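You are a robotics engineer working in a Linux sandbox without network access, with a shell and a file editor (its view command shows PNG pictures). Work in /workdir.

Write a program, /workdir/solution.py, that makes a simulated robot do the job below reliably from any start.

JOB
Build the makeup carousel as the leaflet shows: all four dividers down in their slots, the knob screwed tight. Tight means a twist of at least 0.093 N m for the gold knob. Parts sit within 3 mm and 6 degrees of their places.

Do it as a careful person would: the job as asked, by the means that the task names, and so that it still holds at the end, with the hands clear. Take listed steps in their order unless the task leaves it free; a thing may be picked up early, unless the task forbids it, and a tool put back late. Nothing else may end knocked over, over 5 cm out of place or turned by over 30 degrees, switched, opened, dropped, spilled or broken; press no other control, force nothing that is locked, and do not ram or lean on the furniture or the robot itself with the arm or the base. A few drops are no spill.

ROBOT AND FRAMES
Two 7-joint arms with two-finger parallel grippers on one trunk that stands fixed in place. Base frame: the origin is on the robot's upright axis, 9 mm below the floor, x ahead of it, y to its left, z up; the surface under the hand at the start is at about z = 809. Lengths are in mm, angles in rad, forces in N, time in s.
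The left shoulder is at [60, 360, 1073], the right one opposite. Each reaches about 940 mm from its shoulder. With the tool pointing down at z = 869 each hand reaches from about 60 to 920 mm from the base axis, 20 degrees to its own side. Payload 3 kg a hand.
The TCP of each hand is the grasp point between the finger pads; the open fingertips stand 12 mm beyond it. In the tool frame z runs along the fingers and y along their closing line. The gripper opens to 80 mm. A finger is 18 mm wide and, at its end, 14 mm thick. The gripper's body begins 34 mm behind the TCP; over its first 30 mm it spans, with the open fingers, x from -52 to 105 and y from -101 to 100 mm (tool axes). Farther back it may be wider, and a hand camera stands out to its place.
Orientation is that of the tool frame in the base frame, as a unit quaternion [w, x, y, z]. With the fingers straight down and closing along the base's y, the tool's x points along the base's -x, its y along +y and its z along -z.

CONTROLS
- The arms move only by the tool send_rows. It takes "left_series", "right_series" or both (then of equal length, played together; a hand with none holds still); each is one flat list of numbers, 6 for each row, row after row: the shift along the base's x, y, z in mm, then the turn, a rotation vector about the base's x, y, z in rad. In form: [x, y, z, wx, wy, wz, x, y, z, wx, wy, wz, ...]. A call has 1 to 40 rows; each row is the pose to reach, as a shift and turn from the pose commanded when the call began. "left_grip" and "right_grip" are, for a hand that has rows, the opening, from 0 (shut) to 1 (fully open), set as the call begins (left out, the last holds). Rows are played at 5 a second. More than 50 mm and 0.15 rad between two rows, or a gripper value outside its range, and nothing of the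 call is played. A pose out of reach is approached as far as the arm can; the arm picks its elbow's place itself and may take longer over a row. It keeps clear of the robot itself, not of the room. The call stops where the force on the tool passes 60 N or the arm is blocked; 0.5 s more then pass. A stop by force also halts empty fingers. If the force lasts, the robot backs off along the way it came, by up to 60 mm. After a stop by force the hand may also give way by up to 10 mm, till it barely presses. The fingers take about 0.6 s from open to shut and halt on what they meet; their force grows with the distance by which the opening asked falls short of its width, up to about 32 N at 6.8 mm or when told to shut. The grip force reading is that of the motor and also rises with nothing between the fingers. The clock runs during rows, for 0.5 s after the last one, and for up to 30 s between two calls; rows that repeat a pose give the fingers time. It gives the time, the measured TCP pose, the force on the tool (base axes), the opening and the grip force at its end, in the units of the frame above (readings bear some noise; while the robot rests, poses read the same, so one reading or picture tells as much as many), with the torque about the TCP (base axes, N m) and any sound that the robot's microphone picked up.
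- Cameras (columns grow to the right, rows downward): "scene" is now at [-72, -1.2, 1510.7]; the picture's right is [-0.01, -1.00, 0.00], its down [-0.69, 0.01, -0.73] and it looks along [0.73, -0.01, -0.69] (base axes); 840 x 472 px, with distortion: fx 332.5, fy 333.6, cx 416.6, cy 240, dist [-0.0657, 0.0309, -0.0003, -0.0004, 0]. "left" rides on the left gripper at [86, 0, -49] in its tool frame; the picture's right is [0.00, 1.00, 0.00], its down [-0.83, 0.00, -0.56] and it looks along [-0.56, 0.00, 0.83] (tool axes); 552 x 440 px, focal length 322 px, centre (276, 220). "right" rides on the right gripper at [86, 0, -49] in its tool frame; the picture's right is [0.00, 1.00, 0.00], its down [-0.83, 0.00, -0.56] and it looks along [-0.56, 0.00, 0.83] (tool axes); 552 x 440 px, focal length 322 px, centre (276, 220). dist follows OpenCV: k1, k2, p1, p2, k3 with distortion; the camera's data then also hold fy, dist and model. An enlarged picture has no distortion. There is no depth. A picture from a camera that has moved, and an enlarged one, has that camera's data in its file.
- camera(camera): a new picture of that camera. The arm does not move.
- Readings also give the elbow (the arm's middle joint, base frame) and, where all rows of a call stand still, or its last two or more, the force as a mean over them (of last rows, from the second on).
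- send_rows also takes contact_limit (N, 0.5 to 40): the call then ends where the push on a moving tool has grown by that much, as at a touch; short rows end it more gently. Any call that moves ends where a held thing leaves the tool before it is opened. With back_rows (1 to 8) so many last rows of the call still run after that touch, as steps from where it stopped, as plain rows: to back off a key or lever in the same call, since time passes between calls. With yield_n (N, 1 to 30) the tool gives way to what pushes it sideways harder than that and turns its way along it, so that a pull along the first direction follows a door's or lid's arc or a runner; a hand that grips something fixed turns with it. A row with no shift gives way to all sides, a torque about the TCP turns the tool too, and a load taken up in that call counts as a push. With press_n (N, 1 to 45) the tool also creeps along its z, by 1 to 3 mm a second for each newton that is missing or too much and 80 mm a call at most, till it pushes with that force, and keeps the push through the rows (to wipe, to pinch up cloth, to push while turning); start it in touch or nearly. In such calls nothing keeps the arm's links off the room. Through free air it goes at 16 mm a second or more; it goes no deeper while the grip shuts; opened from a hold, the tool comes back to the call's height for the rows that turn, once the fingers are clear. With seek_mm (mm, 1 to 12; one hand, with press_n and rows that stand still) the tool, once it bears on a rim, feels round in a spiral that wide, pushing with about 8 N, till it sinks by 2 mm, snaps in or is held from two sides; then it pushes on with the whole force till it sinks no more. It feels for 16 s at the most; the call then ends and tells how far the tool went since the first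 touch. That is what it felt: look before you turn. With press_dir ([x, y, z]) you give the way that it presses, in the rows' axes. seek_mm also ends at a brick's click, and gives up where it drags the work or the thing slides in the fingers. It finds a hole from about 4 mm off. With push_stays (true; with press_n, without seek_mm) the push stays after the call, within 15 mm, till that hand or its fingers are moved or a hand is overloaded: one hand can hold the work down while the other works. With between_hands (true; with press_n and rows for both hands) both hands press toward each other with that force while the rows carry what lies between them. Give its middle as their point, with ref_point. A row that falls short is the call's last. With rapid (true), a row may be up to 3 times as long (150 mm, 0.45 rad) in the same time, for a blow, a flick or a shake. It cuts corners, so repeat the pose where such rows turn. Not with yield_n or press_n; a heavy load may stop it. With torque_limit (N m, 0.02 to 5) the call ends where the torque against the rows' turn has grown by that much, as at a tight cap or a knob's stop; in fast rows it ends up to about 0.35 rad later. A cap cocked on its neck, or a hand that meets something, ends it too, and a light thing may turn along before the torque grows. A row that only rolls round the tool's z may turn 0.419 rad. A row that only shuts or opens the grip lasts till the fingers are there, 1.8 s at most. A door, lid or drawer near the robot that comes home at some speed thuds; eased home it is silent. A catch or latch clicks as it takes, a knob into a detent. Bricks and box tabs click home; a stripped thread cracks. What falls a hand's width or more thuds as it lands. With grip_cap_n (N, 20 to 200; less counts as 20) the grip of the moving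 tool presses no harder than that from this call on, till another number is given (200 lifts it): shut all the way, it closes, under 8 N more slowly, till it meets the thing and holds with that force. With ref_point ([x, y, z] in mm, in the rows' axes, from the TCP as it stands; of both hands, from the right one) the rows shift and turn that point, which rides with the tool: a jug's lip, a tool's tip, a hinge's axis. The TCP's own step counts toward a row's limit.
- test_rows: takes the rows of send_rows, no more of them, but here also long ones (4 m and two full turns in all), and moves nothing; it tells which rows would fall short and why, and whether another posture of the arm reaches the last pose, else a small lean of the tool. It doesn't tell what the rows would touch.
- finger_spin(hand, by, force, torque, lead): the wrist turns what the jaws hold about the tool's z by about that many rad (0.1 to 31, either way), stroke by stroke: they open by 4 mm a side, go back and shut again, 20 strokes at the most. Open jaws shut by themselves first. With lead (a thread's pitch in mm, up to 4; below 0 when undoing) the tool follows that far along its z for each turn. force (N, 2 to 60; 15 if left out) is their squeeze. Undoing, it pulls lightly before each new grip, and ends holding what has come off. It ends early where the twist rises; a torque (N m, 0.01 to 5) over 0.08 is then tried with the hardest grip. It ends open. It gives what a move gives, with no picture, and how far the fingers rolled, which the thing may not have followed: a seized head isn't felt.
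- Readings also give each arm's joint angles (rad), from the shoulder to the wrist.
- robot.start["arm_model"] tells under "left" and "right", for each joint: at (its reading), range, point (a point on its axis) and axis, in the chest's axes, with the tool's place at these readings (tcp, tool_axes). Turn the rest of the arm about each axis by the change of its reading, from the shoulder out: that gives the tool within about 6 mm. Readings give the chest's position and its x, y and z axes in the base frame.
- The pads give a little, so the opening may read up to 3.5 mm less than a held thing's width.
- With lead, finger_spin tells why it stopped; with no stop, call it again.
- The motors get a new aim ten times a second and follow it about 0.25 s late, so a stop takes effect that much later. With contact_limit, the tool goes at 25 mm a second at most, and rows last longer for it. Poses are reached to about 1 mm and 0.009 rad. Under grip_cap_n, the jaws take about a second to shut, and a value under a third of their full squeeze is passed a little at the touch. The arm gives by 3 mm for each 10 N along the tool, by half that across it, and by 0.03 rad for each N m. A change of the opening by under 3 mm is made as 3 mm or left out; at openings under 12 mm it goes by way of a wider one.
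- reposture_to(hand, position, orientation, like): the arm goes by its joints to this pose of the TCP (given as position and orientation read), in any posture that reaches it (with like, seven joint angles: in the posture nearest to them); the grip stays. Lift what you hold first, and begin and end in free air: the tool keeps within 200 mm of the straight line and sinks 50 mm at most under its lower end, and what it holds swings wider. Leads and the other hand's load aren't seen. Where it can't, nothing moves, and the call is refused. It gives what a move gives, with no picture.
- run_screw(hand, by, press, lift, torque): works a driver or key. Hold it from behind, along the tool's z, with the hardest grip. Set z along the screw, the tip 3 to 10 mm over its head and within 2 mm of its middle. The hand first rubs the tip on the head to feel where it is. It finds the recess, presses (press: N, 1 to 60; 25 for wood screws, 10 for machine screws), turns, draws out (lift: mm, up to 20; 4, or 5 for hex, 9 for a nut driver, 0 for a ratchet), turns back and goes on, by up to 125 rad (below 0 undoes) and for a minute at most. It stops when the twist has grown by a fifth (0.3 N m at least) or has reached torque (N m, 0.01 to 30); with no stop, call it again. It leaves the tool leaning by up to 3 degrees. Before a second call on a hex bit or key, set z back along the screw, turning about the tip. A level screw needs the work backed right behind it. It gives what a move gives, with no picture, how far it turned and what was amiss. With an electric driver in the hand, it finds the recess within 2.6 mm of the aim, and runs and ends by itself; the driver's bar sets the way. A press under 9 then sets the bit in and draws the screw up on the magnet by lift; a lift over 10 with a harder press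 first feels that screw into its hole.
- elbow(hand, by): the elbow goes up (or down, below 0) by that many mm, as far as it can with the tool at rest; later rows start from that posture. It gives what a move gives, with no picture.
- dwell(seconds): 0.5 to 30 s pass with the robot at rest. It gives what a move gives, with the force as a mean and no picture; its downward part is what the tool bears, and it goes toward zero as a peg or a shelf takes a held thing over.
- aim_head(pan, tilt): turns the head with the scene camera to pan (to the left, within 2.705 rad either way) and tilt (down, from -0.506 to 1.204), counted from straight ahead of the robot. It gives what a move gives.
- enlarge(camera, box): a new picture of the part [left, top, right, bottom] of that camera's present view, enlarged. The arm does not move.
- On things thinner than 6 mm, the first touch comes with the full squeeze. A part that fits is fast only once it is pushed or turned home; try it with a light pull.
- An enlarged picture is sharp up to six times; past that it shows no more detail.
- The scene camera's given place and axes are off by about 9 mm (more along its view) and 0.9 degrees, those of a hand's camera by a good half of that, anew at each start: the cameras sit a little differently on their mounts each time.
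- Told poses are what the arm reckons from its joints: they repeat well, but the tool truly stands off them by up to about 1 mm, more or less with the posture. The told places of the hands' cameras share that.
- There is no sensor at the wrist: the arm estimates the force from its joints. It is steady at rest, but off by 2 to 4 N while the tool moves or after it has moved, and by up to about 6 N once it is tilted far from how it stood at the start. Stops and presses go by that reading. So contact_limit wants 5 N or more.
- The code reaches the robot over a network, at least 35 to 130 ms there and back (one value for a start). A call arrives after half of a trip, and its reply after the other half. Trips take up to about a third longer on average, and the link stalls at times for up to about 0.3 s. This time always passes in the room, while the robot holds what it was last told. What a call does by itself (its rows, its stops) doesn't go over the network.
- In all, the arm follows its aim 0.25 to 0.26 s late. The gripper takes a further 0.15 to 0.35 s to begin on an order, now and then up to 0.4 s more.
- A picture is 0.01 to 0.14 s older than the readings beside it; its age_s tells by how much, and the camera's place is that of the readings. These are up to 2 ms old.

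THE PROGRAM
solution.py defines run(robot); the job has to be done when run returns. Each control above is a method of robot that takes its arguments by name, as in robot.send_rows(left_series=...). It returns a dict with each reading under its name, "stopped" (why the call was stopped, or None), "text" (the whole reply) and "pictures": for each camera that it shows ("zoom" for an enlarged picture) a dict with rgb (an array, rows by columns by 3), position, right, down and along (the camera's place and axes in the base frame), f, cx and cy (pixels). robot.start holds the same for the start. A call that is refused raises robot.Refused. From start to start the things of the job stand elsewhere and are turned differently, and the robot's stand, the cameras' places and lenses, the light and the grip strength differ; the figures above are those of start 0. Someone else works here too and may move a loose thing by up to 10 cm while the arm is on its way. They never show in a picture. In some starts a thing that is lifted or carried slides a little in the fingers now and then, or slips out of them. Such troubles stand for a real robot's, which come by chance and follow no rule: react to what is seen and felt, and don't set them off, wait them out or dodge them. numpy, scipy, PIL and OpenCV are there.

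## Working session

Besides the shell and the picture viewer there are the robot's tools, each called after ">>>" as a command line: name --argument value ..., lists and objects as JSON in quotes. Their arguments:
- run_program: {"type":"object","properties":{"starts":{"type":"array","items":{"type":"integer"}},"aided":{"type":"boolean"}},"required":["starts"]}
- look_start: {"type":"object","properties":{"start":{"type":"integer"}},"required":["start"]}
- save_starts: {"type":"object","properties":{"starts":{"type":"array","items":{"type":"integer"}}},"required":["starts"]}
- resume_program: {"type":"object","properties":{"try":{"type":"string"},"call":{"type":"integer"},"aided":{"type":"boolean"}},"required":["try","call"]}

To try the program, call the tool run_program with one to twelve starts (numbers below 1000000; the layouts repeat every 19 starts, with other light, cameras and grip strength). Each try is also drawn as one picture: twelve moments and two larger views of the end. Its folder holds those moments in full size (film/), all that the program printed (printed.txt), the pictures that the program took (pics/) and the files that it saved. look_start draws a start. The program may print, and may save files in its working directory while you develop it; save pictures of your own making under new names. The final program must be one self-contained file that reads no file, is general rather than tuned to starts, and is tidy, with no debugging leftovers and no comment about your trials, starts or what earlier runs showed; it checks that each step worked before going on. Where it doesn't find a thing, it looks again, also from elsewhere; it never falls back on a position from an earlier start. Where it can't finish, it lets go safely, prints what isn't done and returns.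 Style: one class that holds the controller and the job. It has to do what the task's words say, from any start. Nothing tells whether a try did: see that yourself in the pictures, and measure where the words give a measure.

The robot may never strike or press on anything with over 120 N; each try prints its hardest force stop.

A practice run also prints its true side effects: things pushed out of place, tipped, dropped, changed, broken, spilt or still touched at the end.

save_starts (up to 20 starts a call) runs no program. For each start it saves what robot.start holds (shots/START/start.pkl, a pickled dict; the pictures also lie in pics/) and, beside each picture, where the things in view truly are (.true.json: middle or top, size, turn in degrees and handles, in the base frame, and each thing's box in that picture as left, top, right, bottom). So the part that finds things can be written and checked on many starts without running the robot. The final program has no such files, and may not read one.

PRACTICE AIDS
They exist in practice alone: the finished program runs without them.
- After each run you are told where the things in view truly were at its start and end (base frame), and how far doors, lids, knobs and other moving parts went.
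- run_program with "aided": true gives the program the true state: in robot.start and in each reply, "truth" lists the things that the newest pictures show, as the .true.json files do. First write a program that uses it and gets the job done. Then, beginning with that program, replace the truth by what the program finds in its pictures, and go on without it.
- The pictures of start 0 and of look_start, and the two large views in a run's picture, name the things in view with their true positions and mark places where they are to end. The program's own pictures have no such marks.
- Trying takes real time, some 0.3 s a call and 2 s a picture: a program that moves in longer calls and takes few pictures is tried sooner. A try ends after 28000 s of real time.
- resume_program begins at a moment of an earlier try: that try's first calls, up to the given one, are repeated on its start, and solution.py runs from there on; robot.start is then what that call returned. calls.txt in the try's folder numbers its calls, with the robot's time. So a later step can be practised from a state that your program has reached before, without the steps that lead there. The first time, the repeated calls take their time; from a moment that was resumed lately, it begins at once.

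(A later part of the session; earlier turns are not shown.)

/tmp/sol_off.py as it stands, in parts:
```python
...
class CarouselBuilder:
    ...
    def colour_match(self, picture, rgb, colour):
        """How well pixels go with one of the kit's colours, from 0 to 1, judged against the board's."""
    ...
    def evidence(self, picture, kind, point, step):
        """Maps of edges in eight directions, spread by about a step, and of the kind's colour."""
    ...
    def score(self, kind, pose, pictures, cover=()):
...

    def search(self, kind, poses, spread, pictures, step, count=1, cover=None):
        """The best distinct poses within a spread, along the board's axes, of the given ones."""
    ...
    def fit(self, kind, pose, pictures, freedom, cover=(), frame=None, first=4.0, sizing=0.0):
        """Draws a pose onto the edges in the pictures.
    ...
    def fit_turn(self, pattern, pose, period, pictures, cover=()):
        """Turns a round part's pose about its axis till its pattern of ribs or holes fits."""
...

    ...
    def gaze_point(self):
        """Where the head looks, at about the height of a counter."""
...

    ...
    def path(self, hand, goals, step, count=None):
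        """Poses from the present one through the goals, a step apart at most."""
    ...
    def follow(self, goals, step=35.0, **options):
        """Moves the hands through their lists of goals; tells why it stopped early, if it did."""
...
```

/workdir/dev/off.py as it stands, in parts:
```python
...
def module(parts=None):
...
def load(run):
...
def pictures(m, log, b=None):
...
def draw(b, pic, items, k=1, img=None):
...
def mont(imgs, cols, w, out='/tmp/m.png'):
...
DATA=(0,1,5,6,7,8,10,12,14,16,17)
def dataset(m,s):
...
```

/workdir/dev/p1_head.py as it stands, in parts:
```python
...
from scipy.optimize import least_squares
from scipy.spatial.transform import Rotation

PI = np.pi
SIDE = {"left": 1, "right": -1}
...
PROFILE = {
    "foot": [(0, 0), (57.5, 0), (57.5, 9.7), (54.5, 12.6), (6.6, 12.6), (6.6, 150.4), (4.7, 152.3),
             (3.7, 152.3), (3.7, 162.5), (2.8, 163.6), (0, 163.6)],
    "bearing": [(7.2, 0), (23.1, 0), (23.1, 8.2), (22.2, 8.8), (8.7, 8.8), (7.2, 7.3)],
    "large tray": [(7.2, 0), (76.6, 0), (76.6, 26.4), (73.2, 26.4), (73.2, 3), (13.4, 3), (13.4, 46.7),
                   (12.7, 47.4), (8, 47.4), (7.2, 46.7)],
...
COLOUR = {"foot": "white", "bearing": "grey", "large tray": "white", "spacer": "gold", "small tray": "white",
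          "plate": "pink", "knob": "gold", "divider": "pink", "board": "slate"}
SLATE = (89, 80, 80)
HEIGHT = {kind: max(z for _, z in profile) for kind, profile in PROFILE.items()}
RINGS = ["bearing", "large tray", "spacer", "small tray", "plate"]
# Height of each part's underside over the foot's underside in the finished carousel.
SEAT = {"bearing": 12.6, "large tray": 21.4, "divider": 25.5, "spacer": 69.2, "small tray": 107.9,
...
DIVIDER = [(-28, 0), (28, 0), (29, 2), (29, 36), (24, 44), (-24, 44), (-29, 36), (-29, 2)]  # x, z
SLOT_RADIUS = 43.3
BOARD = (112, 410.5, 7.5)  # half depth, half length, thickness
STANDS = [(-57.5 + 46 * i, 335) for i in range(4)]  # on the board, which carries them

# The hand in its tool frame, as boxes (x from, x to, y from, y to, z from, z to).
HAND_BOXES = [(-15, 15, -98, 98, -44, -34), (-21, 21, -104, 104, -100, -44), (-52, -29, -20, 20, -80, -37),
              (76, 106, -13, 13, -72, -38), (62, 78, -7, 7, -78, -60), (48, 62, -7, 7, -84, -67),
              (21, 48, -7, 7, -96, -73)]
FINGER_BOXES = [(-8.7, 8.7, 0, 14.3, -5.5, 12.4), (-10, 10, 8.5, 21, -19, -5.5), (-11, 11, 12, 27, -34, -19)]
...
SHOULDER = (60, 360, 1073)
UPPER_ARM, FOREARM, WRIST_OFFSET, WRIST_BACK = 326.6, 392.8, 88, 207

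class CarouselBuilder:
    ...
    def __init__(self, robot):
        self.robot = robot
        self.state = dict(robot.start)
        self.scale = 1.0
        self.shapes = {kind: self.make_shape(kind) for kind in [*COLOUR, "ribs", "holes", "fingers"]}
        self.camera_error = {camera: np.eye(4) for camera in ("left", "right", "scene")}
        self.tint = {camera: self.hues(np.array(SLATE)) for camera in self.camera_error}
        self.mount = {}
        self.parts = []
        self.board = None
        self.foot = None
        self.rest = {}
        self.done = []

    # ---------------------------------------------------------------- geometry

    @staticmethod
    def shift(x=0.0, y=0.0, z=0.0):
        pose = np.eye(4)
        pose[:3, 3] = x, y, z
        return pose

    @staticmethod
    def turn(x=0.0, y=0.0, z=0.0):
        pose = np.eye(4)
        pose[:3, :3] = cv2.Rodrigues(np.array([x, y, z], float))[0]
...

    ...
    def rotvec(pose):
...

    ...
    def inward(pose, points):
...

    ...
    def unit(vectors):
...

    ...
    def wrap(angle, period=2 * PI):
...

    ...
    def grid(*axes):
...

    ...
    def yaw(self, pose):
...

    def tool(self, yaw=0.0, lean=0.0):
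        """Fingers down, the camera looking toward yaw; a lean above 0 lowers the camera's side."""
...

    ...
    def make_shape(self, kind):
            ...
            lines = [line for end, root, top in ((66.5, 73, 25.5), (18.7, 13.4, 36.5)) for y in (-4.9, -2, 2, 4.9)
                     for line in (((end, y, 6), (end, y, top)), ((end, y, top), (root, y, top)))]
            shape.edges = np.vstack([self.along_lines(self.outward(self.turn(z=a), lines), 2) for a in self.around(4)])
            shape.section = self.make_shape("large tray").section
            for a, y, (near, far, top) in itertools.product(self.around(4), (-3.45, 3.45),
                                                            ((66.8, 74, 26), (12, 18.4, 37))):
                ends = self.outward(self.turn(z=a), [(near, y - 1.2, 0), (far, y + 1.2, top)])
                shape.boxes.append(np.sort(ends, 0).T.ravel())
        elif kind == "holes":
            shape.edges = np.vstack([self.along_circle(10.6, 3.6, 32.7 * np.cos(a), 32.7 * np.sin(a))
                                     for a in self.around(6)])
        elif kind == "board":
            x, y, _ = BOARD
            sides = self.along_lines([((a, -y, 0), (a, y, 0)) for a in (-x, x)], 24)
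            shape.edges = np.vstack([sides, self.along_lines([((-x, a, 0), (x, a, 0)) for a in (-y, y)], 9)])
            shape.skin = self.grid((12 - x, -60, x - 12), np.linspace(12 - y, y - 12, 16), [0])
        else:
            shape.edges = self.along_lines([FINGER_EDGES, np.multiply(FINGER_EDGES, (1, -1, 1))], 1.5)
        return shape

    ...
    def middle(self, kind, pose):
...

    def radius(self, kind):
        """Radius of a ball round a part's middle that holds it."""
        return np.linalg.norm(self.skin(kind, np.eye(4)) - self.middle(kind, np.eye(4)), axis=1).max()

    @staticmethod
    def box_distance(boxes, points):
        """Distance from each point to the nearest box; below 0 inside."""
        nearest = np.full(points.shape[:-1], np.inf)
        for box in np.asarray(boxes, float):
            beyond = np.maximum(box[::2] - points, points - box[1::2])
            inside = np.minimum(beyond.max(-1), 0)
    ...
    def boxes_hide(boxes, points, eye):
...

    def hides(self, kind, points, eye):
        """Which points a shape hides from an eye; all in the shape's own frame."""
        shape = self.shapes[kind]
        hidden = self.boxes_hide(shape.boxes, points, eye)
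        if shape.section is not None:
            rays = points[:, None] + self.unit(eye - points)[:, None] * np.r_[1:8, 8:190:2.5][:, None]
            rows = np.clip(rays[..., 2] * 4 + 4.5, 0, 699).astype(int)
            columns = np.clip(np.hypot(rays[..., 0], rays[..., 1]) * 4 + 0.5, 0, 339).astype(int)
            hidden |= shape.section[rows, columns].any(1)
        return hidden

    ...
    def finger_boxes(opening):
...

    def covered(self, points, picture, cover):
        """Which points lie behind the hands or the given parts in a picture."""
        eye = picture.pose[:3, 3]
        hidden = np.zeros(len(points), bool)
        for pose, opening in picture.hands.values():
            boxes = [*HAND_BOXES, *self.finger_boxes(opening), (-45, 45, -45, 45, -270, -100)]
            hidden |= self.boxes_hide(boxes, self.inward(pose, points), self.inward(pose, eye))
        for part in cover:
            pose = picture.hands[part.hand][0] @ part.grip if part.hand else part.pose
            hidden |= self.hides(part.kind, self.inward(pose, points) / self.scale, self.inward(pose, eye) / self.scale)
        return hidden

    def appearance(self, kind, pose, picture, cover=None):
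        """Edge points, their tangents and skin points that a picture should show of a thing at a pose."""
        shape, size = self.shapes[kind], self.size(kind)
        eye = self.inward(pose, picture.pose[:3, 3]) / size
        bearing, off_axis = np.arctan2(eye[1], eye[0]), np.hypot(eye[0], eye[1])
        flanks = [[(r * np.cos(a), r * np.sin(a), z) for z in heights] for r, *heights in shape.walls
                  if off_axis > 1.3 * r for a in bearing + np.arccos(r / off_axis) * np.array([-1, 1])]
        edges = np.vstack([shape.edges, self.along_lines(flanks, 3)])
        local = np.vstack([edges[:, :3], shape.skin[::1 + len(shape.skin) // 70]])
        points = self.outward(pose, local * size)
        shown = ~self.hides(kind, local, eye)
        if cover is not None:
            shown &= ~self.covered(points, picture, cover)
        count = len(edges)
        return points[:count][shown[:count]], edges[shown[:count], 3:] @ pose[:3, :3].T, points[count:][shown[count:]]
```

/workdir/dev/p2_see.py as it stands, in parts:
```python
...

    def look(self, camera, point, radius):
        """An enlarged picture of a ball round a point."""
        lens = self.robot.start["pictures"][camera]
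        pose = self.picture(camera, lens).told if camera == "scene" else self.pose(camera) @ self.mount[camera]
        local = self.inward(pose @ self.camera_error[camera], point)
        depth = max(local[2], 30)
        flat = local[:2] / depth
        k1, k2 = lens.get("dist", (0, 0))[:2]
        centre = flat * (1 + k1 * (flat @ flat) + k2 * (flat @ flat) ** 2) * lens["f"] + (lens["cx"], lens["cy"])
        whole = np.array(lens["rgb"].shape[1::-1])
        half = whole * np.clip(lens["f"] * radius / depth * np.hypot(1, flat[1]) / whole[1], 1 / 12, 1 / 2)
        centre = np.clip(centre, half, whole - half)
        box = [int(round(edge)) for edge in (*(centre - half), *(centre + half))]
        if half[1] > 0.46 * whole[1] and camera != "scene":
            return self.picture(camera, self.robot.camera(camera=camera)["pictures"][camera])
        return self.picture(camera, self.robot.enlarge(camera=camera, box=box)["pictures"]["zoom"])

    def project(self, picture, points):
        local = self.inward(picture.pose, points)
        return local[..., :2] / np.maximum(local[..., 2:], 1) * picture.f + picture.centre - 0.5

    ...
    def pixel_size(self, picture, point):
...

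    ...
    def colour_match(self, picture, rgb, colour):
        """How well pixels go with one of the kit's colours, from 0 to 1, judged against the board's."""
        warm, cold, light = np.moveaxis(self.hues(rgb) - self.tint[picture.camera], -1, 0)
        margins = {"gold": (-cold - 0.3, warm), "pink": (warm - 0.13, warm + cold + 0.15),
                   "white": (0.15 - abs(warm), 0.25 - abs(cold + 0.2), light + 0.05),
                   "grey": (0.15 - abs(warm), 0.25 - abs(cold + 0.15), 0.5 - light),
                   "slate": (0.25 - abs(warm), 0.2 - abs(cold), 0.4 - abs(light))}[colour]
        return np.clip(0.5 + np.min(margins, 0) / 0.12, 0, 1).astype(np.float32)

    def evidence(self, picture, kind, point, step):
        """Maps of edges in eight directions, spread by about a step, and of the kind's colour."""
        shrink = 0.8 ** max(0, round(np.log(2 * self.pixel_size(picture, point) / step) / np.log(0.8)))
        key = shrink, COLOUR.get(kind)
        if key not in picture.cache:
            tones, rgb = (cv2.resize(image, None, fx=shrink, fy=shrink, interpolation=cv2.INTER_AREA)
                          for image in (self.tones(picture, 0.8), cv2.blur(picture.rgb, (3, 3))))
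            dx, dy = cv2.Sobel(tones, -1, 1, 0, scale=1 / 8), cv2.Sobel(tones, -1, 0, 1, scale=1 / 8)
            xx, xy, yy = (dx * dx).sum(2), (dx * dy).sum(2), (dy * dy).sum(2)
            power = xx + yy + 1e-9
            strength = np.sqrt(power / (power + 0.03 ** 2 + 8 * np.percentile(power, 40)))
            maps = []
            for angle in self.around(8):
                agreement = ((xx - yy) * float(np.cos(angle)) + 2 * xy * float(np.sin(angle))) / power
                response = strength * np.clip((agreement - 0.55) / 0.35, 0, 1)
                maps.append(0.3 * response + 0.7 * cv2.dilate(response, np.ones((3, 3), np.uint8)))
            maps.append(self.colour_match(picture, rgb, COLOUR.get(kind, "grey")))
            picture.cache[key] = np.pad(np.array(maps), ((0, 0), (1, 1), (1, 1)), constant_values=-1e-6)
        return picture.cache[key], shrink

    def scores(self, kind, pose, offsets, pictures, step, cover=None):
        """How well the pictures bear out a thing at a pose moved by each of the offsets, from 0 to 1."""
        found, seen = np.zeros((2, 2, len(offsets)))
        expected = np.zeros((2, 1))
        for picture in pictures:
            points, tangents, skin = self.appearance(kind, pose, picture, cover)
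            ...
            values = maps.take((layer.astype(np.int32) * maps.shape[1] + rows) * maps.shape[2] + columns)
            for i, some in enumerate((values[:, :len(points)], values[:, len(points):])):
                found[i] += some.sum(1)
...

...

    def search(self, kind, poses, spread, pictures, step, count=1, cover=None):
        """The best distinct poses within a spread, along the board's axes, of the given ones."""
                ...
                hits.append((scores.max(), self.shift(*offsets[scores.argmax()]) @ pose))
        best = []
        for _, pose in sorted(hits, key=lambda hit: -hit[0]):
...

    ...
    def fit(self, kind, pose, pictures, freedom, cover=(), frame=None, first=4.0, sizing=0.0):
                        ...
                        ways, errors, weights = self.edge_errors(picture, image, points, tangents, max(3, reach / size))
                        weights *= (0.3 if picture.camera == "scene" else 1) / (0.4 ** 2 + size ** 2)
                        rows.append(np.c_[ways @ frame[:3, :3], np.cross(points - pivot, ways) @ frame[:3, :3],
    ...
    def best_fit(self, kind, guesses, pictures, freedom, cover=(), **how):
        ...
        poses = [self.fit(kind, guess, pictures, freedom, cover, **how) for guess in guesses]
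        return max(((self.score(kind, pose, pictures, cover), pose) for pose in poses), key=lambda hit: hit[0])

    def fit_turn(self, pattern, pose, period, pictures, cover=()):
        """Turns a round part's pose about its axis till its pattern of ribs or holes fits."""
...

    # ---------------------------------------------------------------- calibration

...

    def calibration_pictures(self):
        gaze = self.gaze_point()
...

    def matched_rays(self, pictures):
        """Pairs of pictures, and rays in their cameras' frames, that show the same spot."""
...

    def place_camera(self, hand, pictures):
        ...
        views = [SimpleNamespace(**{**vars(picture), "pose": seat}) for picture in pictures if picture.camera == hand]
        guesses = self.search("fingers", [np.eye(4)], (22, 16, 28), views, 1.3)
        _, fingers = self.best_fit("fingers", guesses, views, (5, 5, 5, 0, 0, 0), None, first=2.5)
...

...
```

```bash
cd /workdir && cat >> dev/off.py <<'EOF'
def dataset2(m,s):
    b,ps,T,sc,B=dataset(m,s); b.board,b.scale,b.tint=pickle.load(open('/workdir/dev/board.pkl','rb'))[s]; return b,ps,T
EOF
cat > /tmp/t6.py <<'EOF'
import sys,time; sys.path.insert(0,'/workdir/dev')
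from off import *
m=module(); np.set_printoptions(precision=2,suppress=True,linewidth=200); ims=[]; R={}
for s in DATA:
    b,ps,T=dataset2(m,s); pics=ps[13:16]
    for k in ('bearing','spacer','small tray','plate','knob','divider','large tray','foot'):
        t=time.time()
        poses=[b.board@b.turn(z=np.pi/2)]
        if k=='knob': poses.append(b.board@b.shift(z=30)@b.turn(x=np.pi))
        G=b.search(k,poses,(220,560,0),pics,2.0,count=8 if k=='divider' else 5,cover=()); t1=time.time()-t
        good=[];bad=[]
        for q in G:
            q=b.fit(k,q,pics,(3,3,0,.03,.03,.1),first=2.5); v=b.score(k,q,pics)
            ok=any(kk==k and np.linalg.norm(b.middle(k,q)-b.middle(k,p))<15 and q[2,2]*p[2,2]>0 for kk,p in T)
            (good if ok else bad).append(v)
        R.setdefault(k,[]).append((min(sorted(good+[0]*4)[-4:]) if k=='divider' else max(good+[0]),max(bad+[0]),t1,time.time()-t))
for k,v in R.items():
    v=np.array(v); print(k,'\n  ',v[:,0],'\n  ',v[:,1],v[:,2:].mean(0))
EOF
python3 /tmp/t6.py
```

```text
bearing 
   [0.89 0.86 0.92 0.87 0.88 0.84 0.91 0.89 0.89 0.93 0.85] 
   [0.55 0.61 0.58 0.61 0.43 0.6  0.57 0.48 0.56 0.61 0.7 ] [1.1  1.48]
spacer 
   [0.8  0.93 0.93 0.88 0.94 0.78 0.92 0.94 0.83 0.9  0.93] 
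   [0.41 0.45 0.49 0.44 0.49 0.43 0.45 0.4  0.51 0.52 0.42] [1.11 1.53]
small tray 
   [0.95 0.95 0.96 0.95 0.95 0.94 0.94 0.95 0.95 0.95 0.94] 
   [0.44 0.46 0.47 0.49 0.45 0.49 0.46 0.46 0.5  0.47 0.46] [2.12 2.68]
plate 
   [0.91 0.92 0.85 0.81 0.89 0.91 0.93 0.75 0.89 0.89 0.7 ] 
   [0.53 0.49 0.4  0.35 0.34 0.41 0.53 0.44 0.32 0.43 0.54] [1.52 1.99]
knob 
   [0.83 0.89 0.88 0.81 0.78 0.76 0.81 0.74 0.86 0.86 0.8 ] 
   [0.58 0.58 0.57 0.51 0.56 0.49 0.63 0.58 0.57 0.54 0.53] [2.19 2.49]
divider 
   [0.   0.   0.   0.66 0.5  0.68 0.6  0.44 0.72 0.6  0.63] 
   [0.51 0.57 0.6  0.44 0.64 0.61 0.42 0.46 0.5  0.71 0.52] [1.18 1.63]
large tray 
   [0.92 0.91 0.93 0.94 0.91 0.94 0.93 0.92 0.92 0.95 0.91] 
   [0.53 0.52 0.57 0.54 0.43 0.54 0.57 0.49 0.53 0.43 0.46] [2.58 3.08]
foot 
   [0.82 0.8  0.84 0.82 0.78 0.87 0.78 0.79 0.82 0.86 0.77] 
   [0.55 0.56 0.54 0.51 0.47 0.46 0.52 0.49 0.5  0.55 0.48] [2.05 2.49]
```

```bash
cd /workdir && cat > /tmp/t7.py <<'EOF'
import sys,time; sys.path.insert(0,'/workdir/dev')
from off import *
m=module(); np.set_printoptions(precision=2,suppress=True,linewidth=200); ims=[]; R={}
for s in DATA:
    b,ps,T=dataset2(m,s); print(s,end=': ')
    for k,p in zip(('large tray','divider','divider','plate','knob','bearing'),ps[16:]):
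        t=[q for kk,q in T if kk==k][0]
        q=b.fit(k,t,[p],(3,3,2,.03,.03,.05 if k=='divider' else 0),first=2.5); items=[(k,q)]
        print(k[0],round(b.score(k,q,[p]),2),(q[:3,3]-t[:3,3]).round(1),end=' ')
        if k in('large tray','plate'):
            pat,per=('ribs',np.pi/2) if k[0]=='l' else ('holes',np.pi/3)
            r=b.fit_turn(pat,q@b.turn(z=.3),per,[p]); items.append((pat,r,(255,0,0))); print(round(np.degrees(b.wrap(b.yaw(r)-b.yaw(t),per)),1),round(b.score(pat,r,[p]),2),end=' ')
        if s==1: ims.append(draw(b,p,items,2))
    print()
mont(ims,3,660)
EOF
python3 /tmp/t7.py
```

```text
0: l 0.56 [ 0.1 -0.2  0.1] -0.3 0.81 d -0.0 [0. 0. 0.] d -0.0 [0. 0. 0.] p 0.95 [-0.1 -0.6 -0.1] -0.1 0.92 k 0.92 [ 0.1 -0.1 -0.5] b 0.96 [ 0.6  0.1 -1. ] 
1: l 0.75 [-0.1 -1.6 -0.7] -0.2 0.81 d -0.0 [0. 0. 0.] d -0.0 [0. 0. 0.] p 0.94 [0.2 0.2 0.1] 0.3 0.94 k 0.92 [-0.5  0.   0.2] b 0.95 [ 0.   0.4 -0.2] 
5: l 0.79 [0.1 0.3 0.1] -0.3 0.79 d -0.0 [0. 0. 0.] d -0.0 [0. 0. 0.] p 0.93 [-0.1  0.7 -0.8] -0.1 0.9 k 0.9 [ 0.6  0.2 -1.4] b 0.93 [-0.  -0.1 -0.7] 
6: l 0.79 [ 0.4 -0.3  0.1] 0.6 0.84 d -0.0 [0. 0. 0.] d -0.0 [0. 0. 0.] p 0.95 [0.4 0.7 0.4] 0.4 0.93 k 0.89 [0.3 0.5 0.3] b 0.94 [ 0.  -0.3 -0.3] 
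7: l 0.7 [ 0.8 -0.1 -0.5] -0.2 0.8 d -0.0 [0. 0. 0.] d -0.0 [0. 0. 0.] p 0.92 [ 0.4  0.3 -1.1] -0.2 0.94 k 0.96 [ 0.8  0.7 -1. ] b 0.95 [-0.2  0.8 -1.6] 
8: l 0.84 [ 0.1  0.3 -0. ] 0.5 0.83 d -0.0 [0. 0. 0.] d -0.0 [0. 0. 0.] p 0.92 [-0.2  0.4 -0.9] -0.2 0.95 k 0.87 [ 0.3  0.6 -0.2] b 0.93 [ 0.3  0.8 -0.3] 
10: l 0.69 [ 0.3 -0.   0.3] -0.5 0.82 d -0.0 [0. 0. 0.] d -0.0 [0. 0. 0.] p 0.95 [ 0.4  0.  -0.8] -0.2 0.95 k 0.91 [ 0.3  0.4 -1.2] b 0.97 [ 0.3  0.4 -0.8] 
12: l 0.69 [-0.3  0.1  0.3] 0.4 0.82 d -0.0 [0. 0. 0.] d -0.0 [0. 0. 0.] p 0.93 [-0.6  0.5 -0.4] 0.4 0.92 k 0.92 [ 0.2  0.3 -1.1] b 0.97 [-0.1  0.2 -1.2] 
14: l 0.57 [ 0.   0.2 -0.6] 0.1 0.79 d -0.0 [0. 0. 0.] d -0.0 [0. 0. 0.] p 0.94 [-0.1 -0.3 -0.9] 0.3 0.94 k 0.89 [ 0.6 -0.4 -0.4] b 0.92 [ 0.4 -1.6 -1.4] 
16: l 0.8 [ 0.1 -0.4  0.8] -0.3 0.81 d -0.0 [0. 0. 0.] d -0.0 [0. 0. 0.] p 0.96 [0.4 0.2 0.3] -0.1 0.9 k 0.93 [ 0.2 -0.6 -0.5] b 0.94 [-0.3  0.1 -0.9] 
17: l 0.81 [ 1.   0.1 -0.2] 0.2 0.81 d -0.0 [0. 0. 0.] d -0.0 [0. 0. 0.] p 0.96 [-0.3  1.3 -0.3] 0.4 0.95 k 0.9 [ 0.5  0.3 -0.4] b 0.97 [ 0.6 -0.1 -1.2] 
```

View /tmp/m.png

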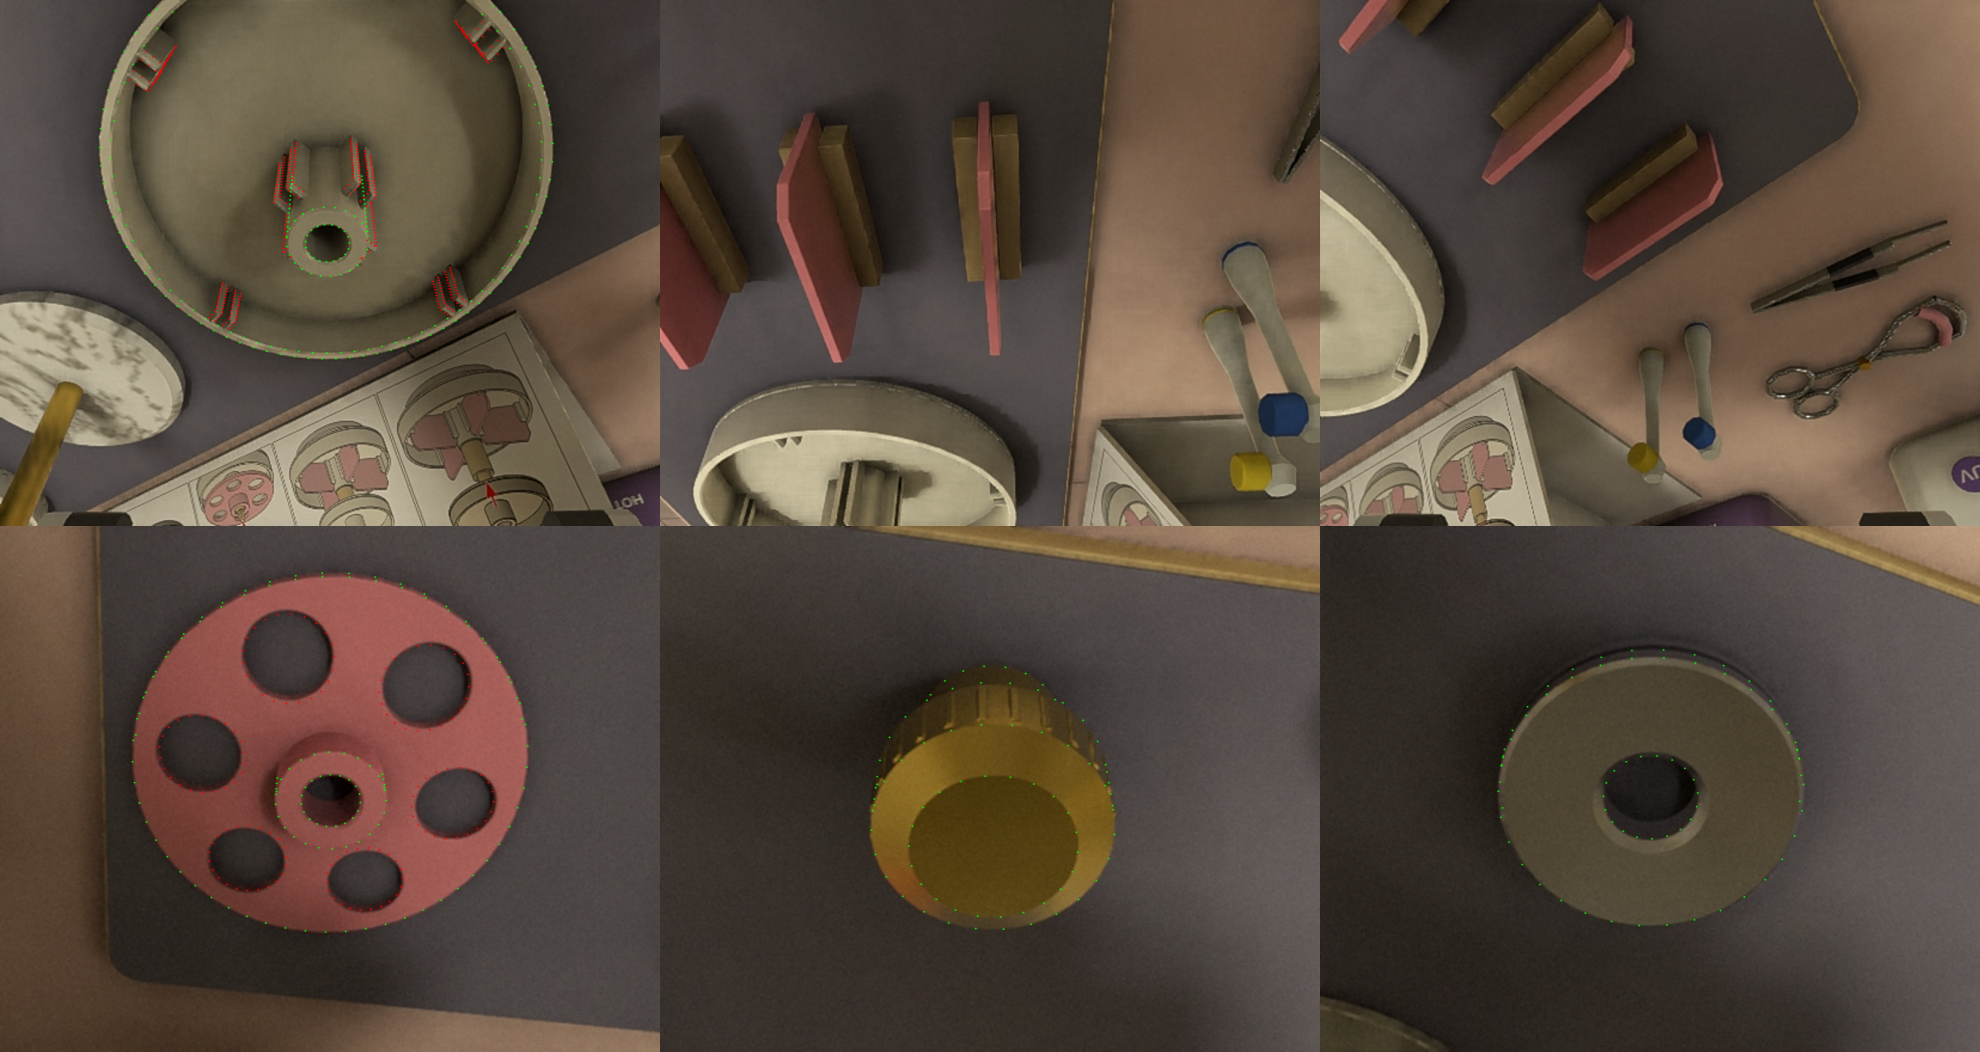

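```bash
cd /workdir && python3 - <<'EOF'
p='dev/p2_see.py'; s=open(p).read()
s=s.replace('"white": (0.15 - abs(warm), 0.25 - abs(cold + 0.2), light + 0.05)','"white": (0.15 - abs(warm), 0.22 - abs(cold + 0.27), light + 0.35)')
open(p,'w').write(s)
EOF
cat > /tmp/t7.py <<'EOF'
import sys,time; sys.path.insert(0,'/workdir/dev')
from off import *
m=module(); np.set_printoptions(precision=2,suppress=True,linewidth=200); ims=[]; R={}
for s in DATA:
    b,ps,T=dataset2(m,s); print(s,end=': ')
    for k,p in zip(('divider','divider','divider'),[ps[17],ps[18],ps[13]]):
        t=[q for kk,q in T if kk==k][-1]
        q=b.fit(k,t,[p],(3,3,2,.03,.03,.05),first=2.5); items=[(k,q)]
        print(k[0],round(b.score(k,q,[p]),2),(q[:3,3]-t[:3,3]).round(1),np.degrees(b.rotvec(np.linalg.inv(t)@q)).round(1),end=' ')
        if s in (1,6):
            im=draw(b,p,items,4); c=((b.project(p,b.middle(k,q))+.5)*4).astype(int); r=int(42/b.pixel_size(p,q[:3,3])*4); ims.append(im[max(0,c[1]-r):c[1]+r,max(0,c[0]-r):c[0]+r])
    print()
mont(ims,3,600)
EOF
python3 /tmp/t7.py
```

```text
0: d 0.71 [-0.   0.   0.2] [ 0.3  0.  -0.3] d 0.63 [-0.1 -0.5 -0.4] [ 0.1 -0.1 -0.2] d 0.74 [ 0.3 -1.  -0.2] [ 0.2  0.1 -0.5] 
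1: d 0.93 [ 0.1 -0.5  0.3] [ 0.3 -0.   0.1] d 0.69 [ 0.4 -1.6 -0.1] [ 1.1 -0.3 -0.1] d 0.69 [ 0.4 -1.7 -0.1] [0.  0.3 0.2] 
5: d 0.89 [ 0.3 -0.4  0.2] [ 0.1 -0.1  0.1] d 0.68 [0.3 0.4 0.2] [ 0.3 -0.2 -0.1] d 0.66 [-0.4  0.8 -0. ] [ 0.  -0.  -0.2] 
6: d 0.58 [-0.2 -0.7  0.3] [ 0.   0.1 -0.2] d 0.7 [ 0.3 -0.3  0.1] [ 0.9 -0.2 -0.3] d 0.85 [0.4 0.  0.1] [ 0.1 -0.  -0.7] 
7: d 0.9 [-0.1 -0.5  0.3] [ 0.1  0.1 -0.1] d 0.74 [ 0.4 -0.  -0. ] [ 0.6 -0.  -0.1] d 0.72 [0.7 0.7 0.5] [-0.2 -0.1 -0.3] 
8: d 0.89 [ 0.1 -0.4  0. ] [ 0.3 -0.2 -0.1] d 0.79 [ 0.4 -0.1 -0. ] [ 0.2  0.  -0.1] d 0.73 [0.2 0.8 0.3] [ 0.1 -0.1 -0.5] 
10: d 0.91 [-0.2 -0.2  0.3] [ 0.1 -0.   0.3] d 0.72 [ 0.5 -0.8  0.4] [ 0.7 -0.4  0.1] d 0.83 [ 0.5 -1.3 -0.1] [ 0.8  0.1 -0.2] 
12: d 0.54 [-0.5 -0.5  0.3] [0.4 0.  0.5] d 0.64 [-0.   0.1  0.2] [ 0.9 -0.1  0.3] d 0.75 [-0.1  1.2  0. ] [ 0.2 -0.1  0.3] 
14: d 0.73 [-0.3  0.2  0.1] [ 0.2 -0.2  0.3] d 0.68 [ 0.2 -0.9 -0.5] [ 0.4 -0.1  0.2] d 0.75 [-0.5 -1.5 -0.7] [ 0.3 -0.  -0.2] 
16: d 0.9 [ 0.6 -1.2  0.7] [ 0.2 -0.  -0.3] d 0.68 [ 0.2 -0.8  0.1] [-0.1  0.  -0.6] d 0.72 [ 0.5 -1.   0. ] [0.  0.1 0.3] 
17: d 0.84 [0.2 0.5 0.2] [-0.1 -0.   0.2] d 0.67 [ 1.  -0.6 -0.2] [ 0.6 -0.1  0.2] d 0.84 [0.7 0.  0.3] [ 0.6  0.1 -0. ] 
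```

View /tmp/m.png

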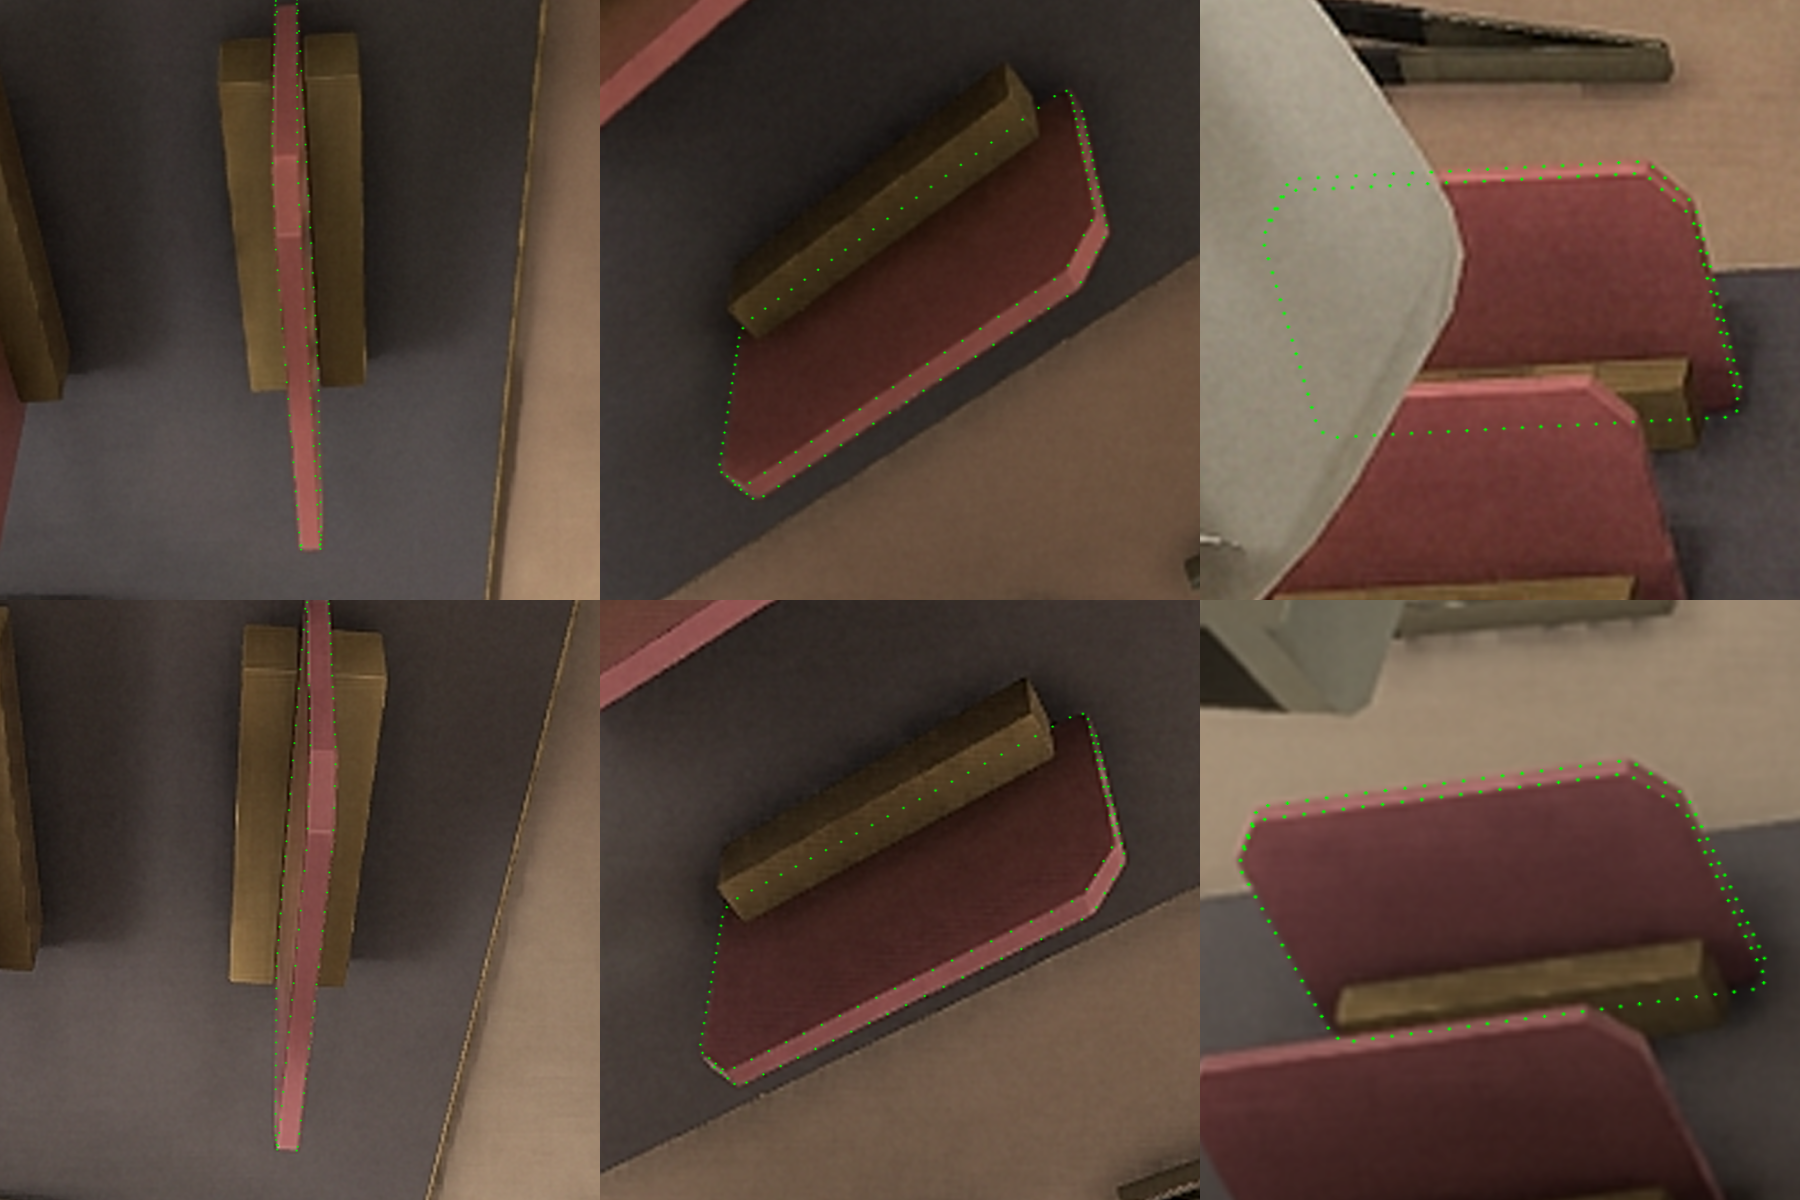

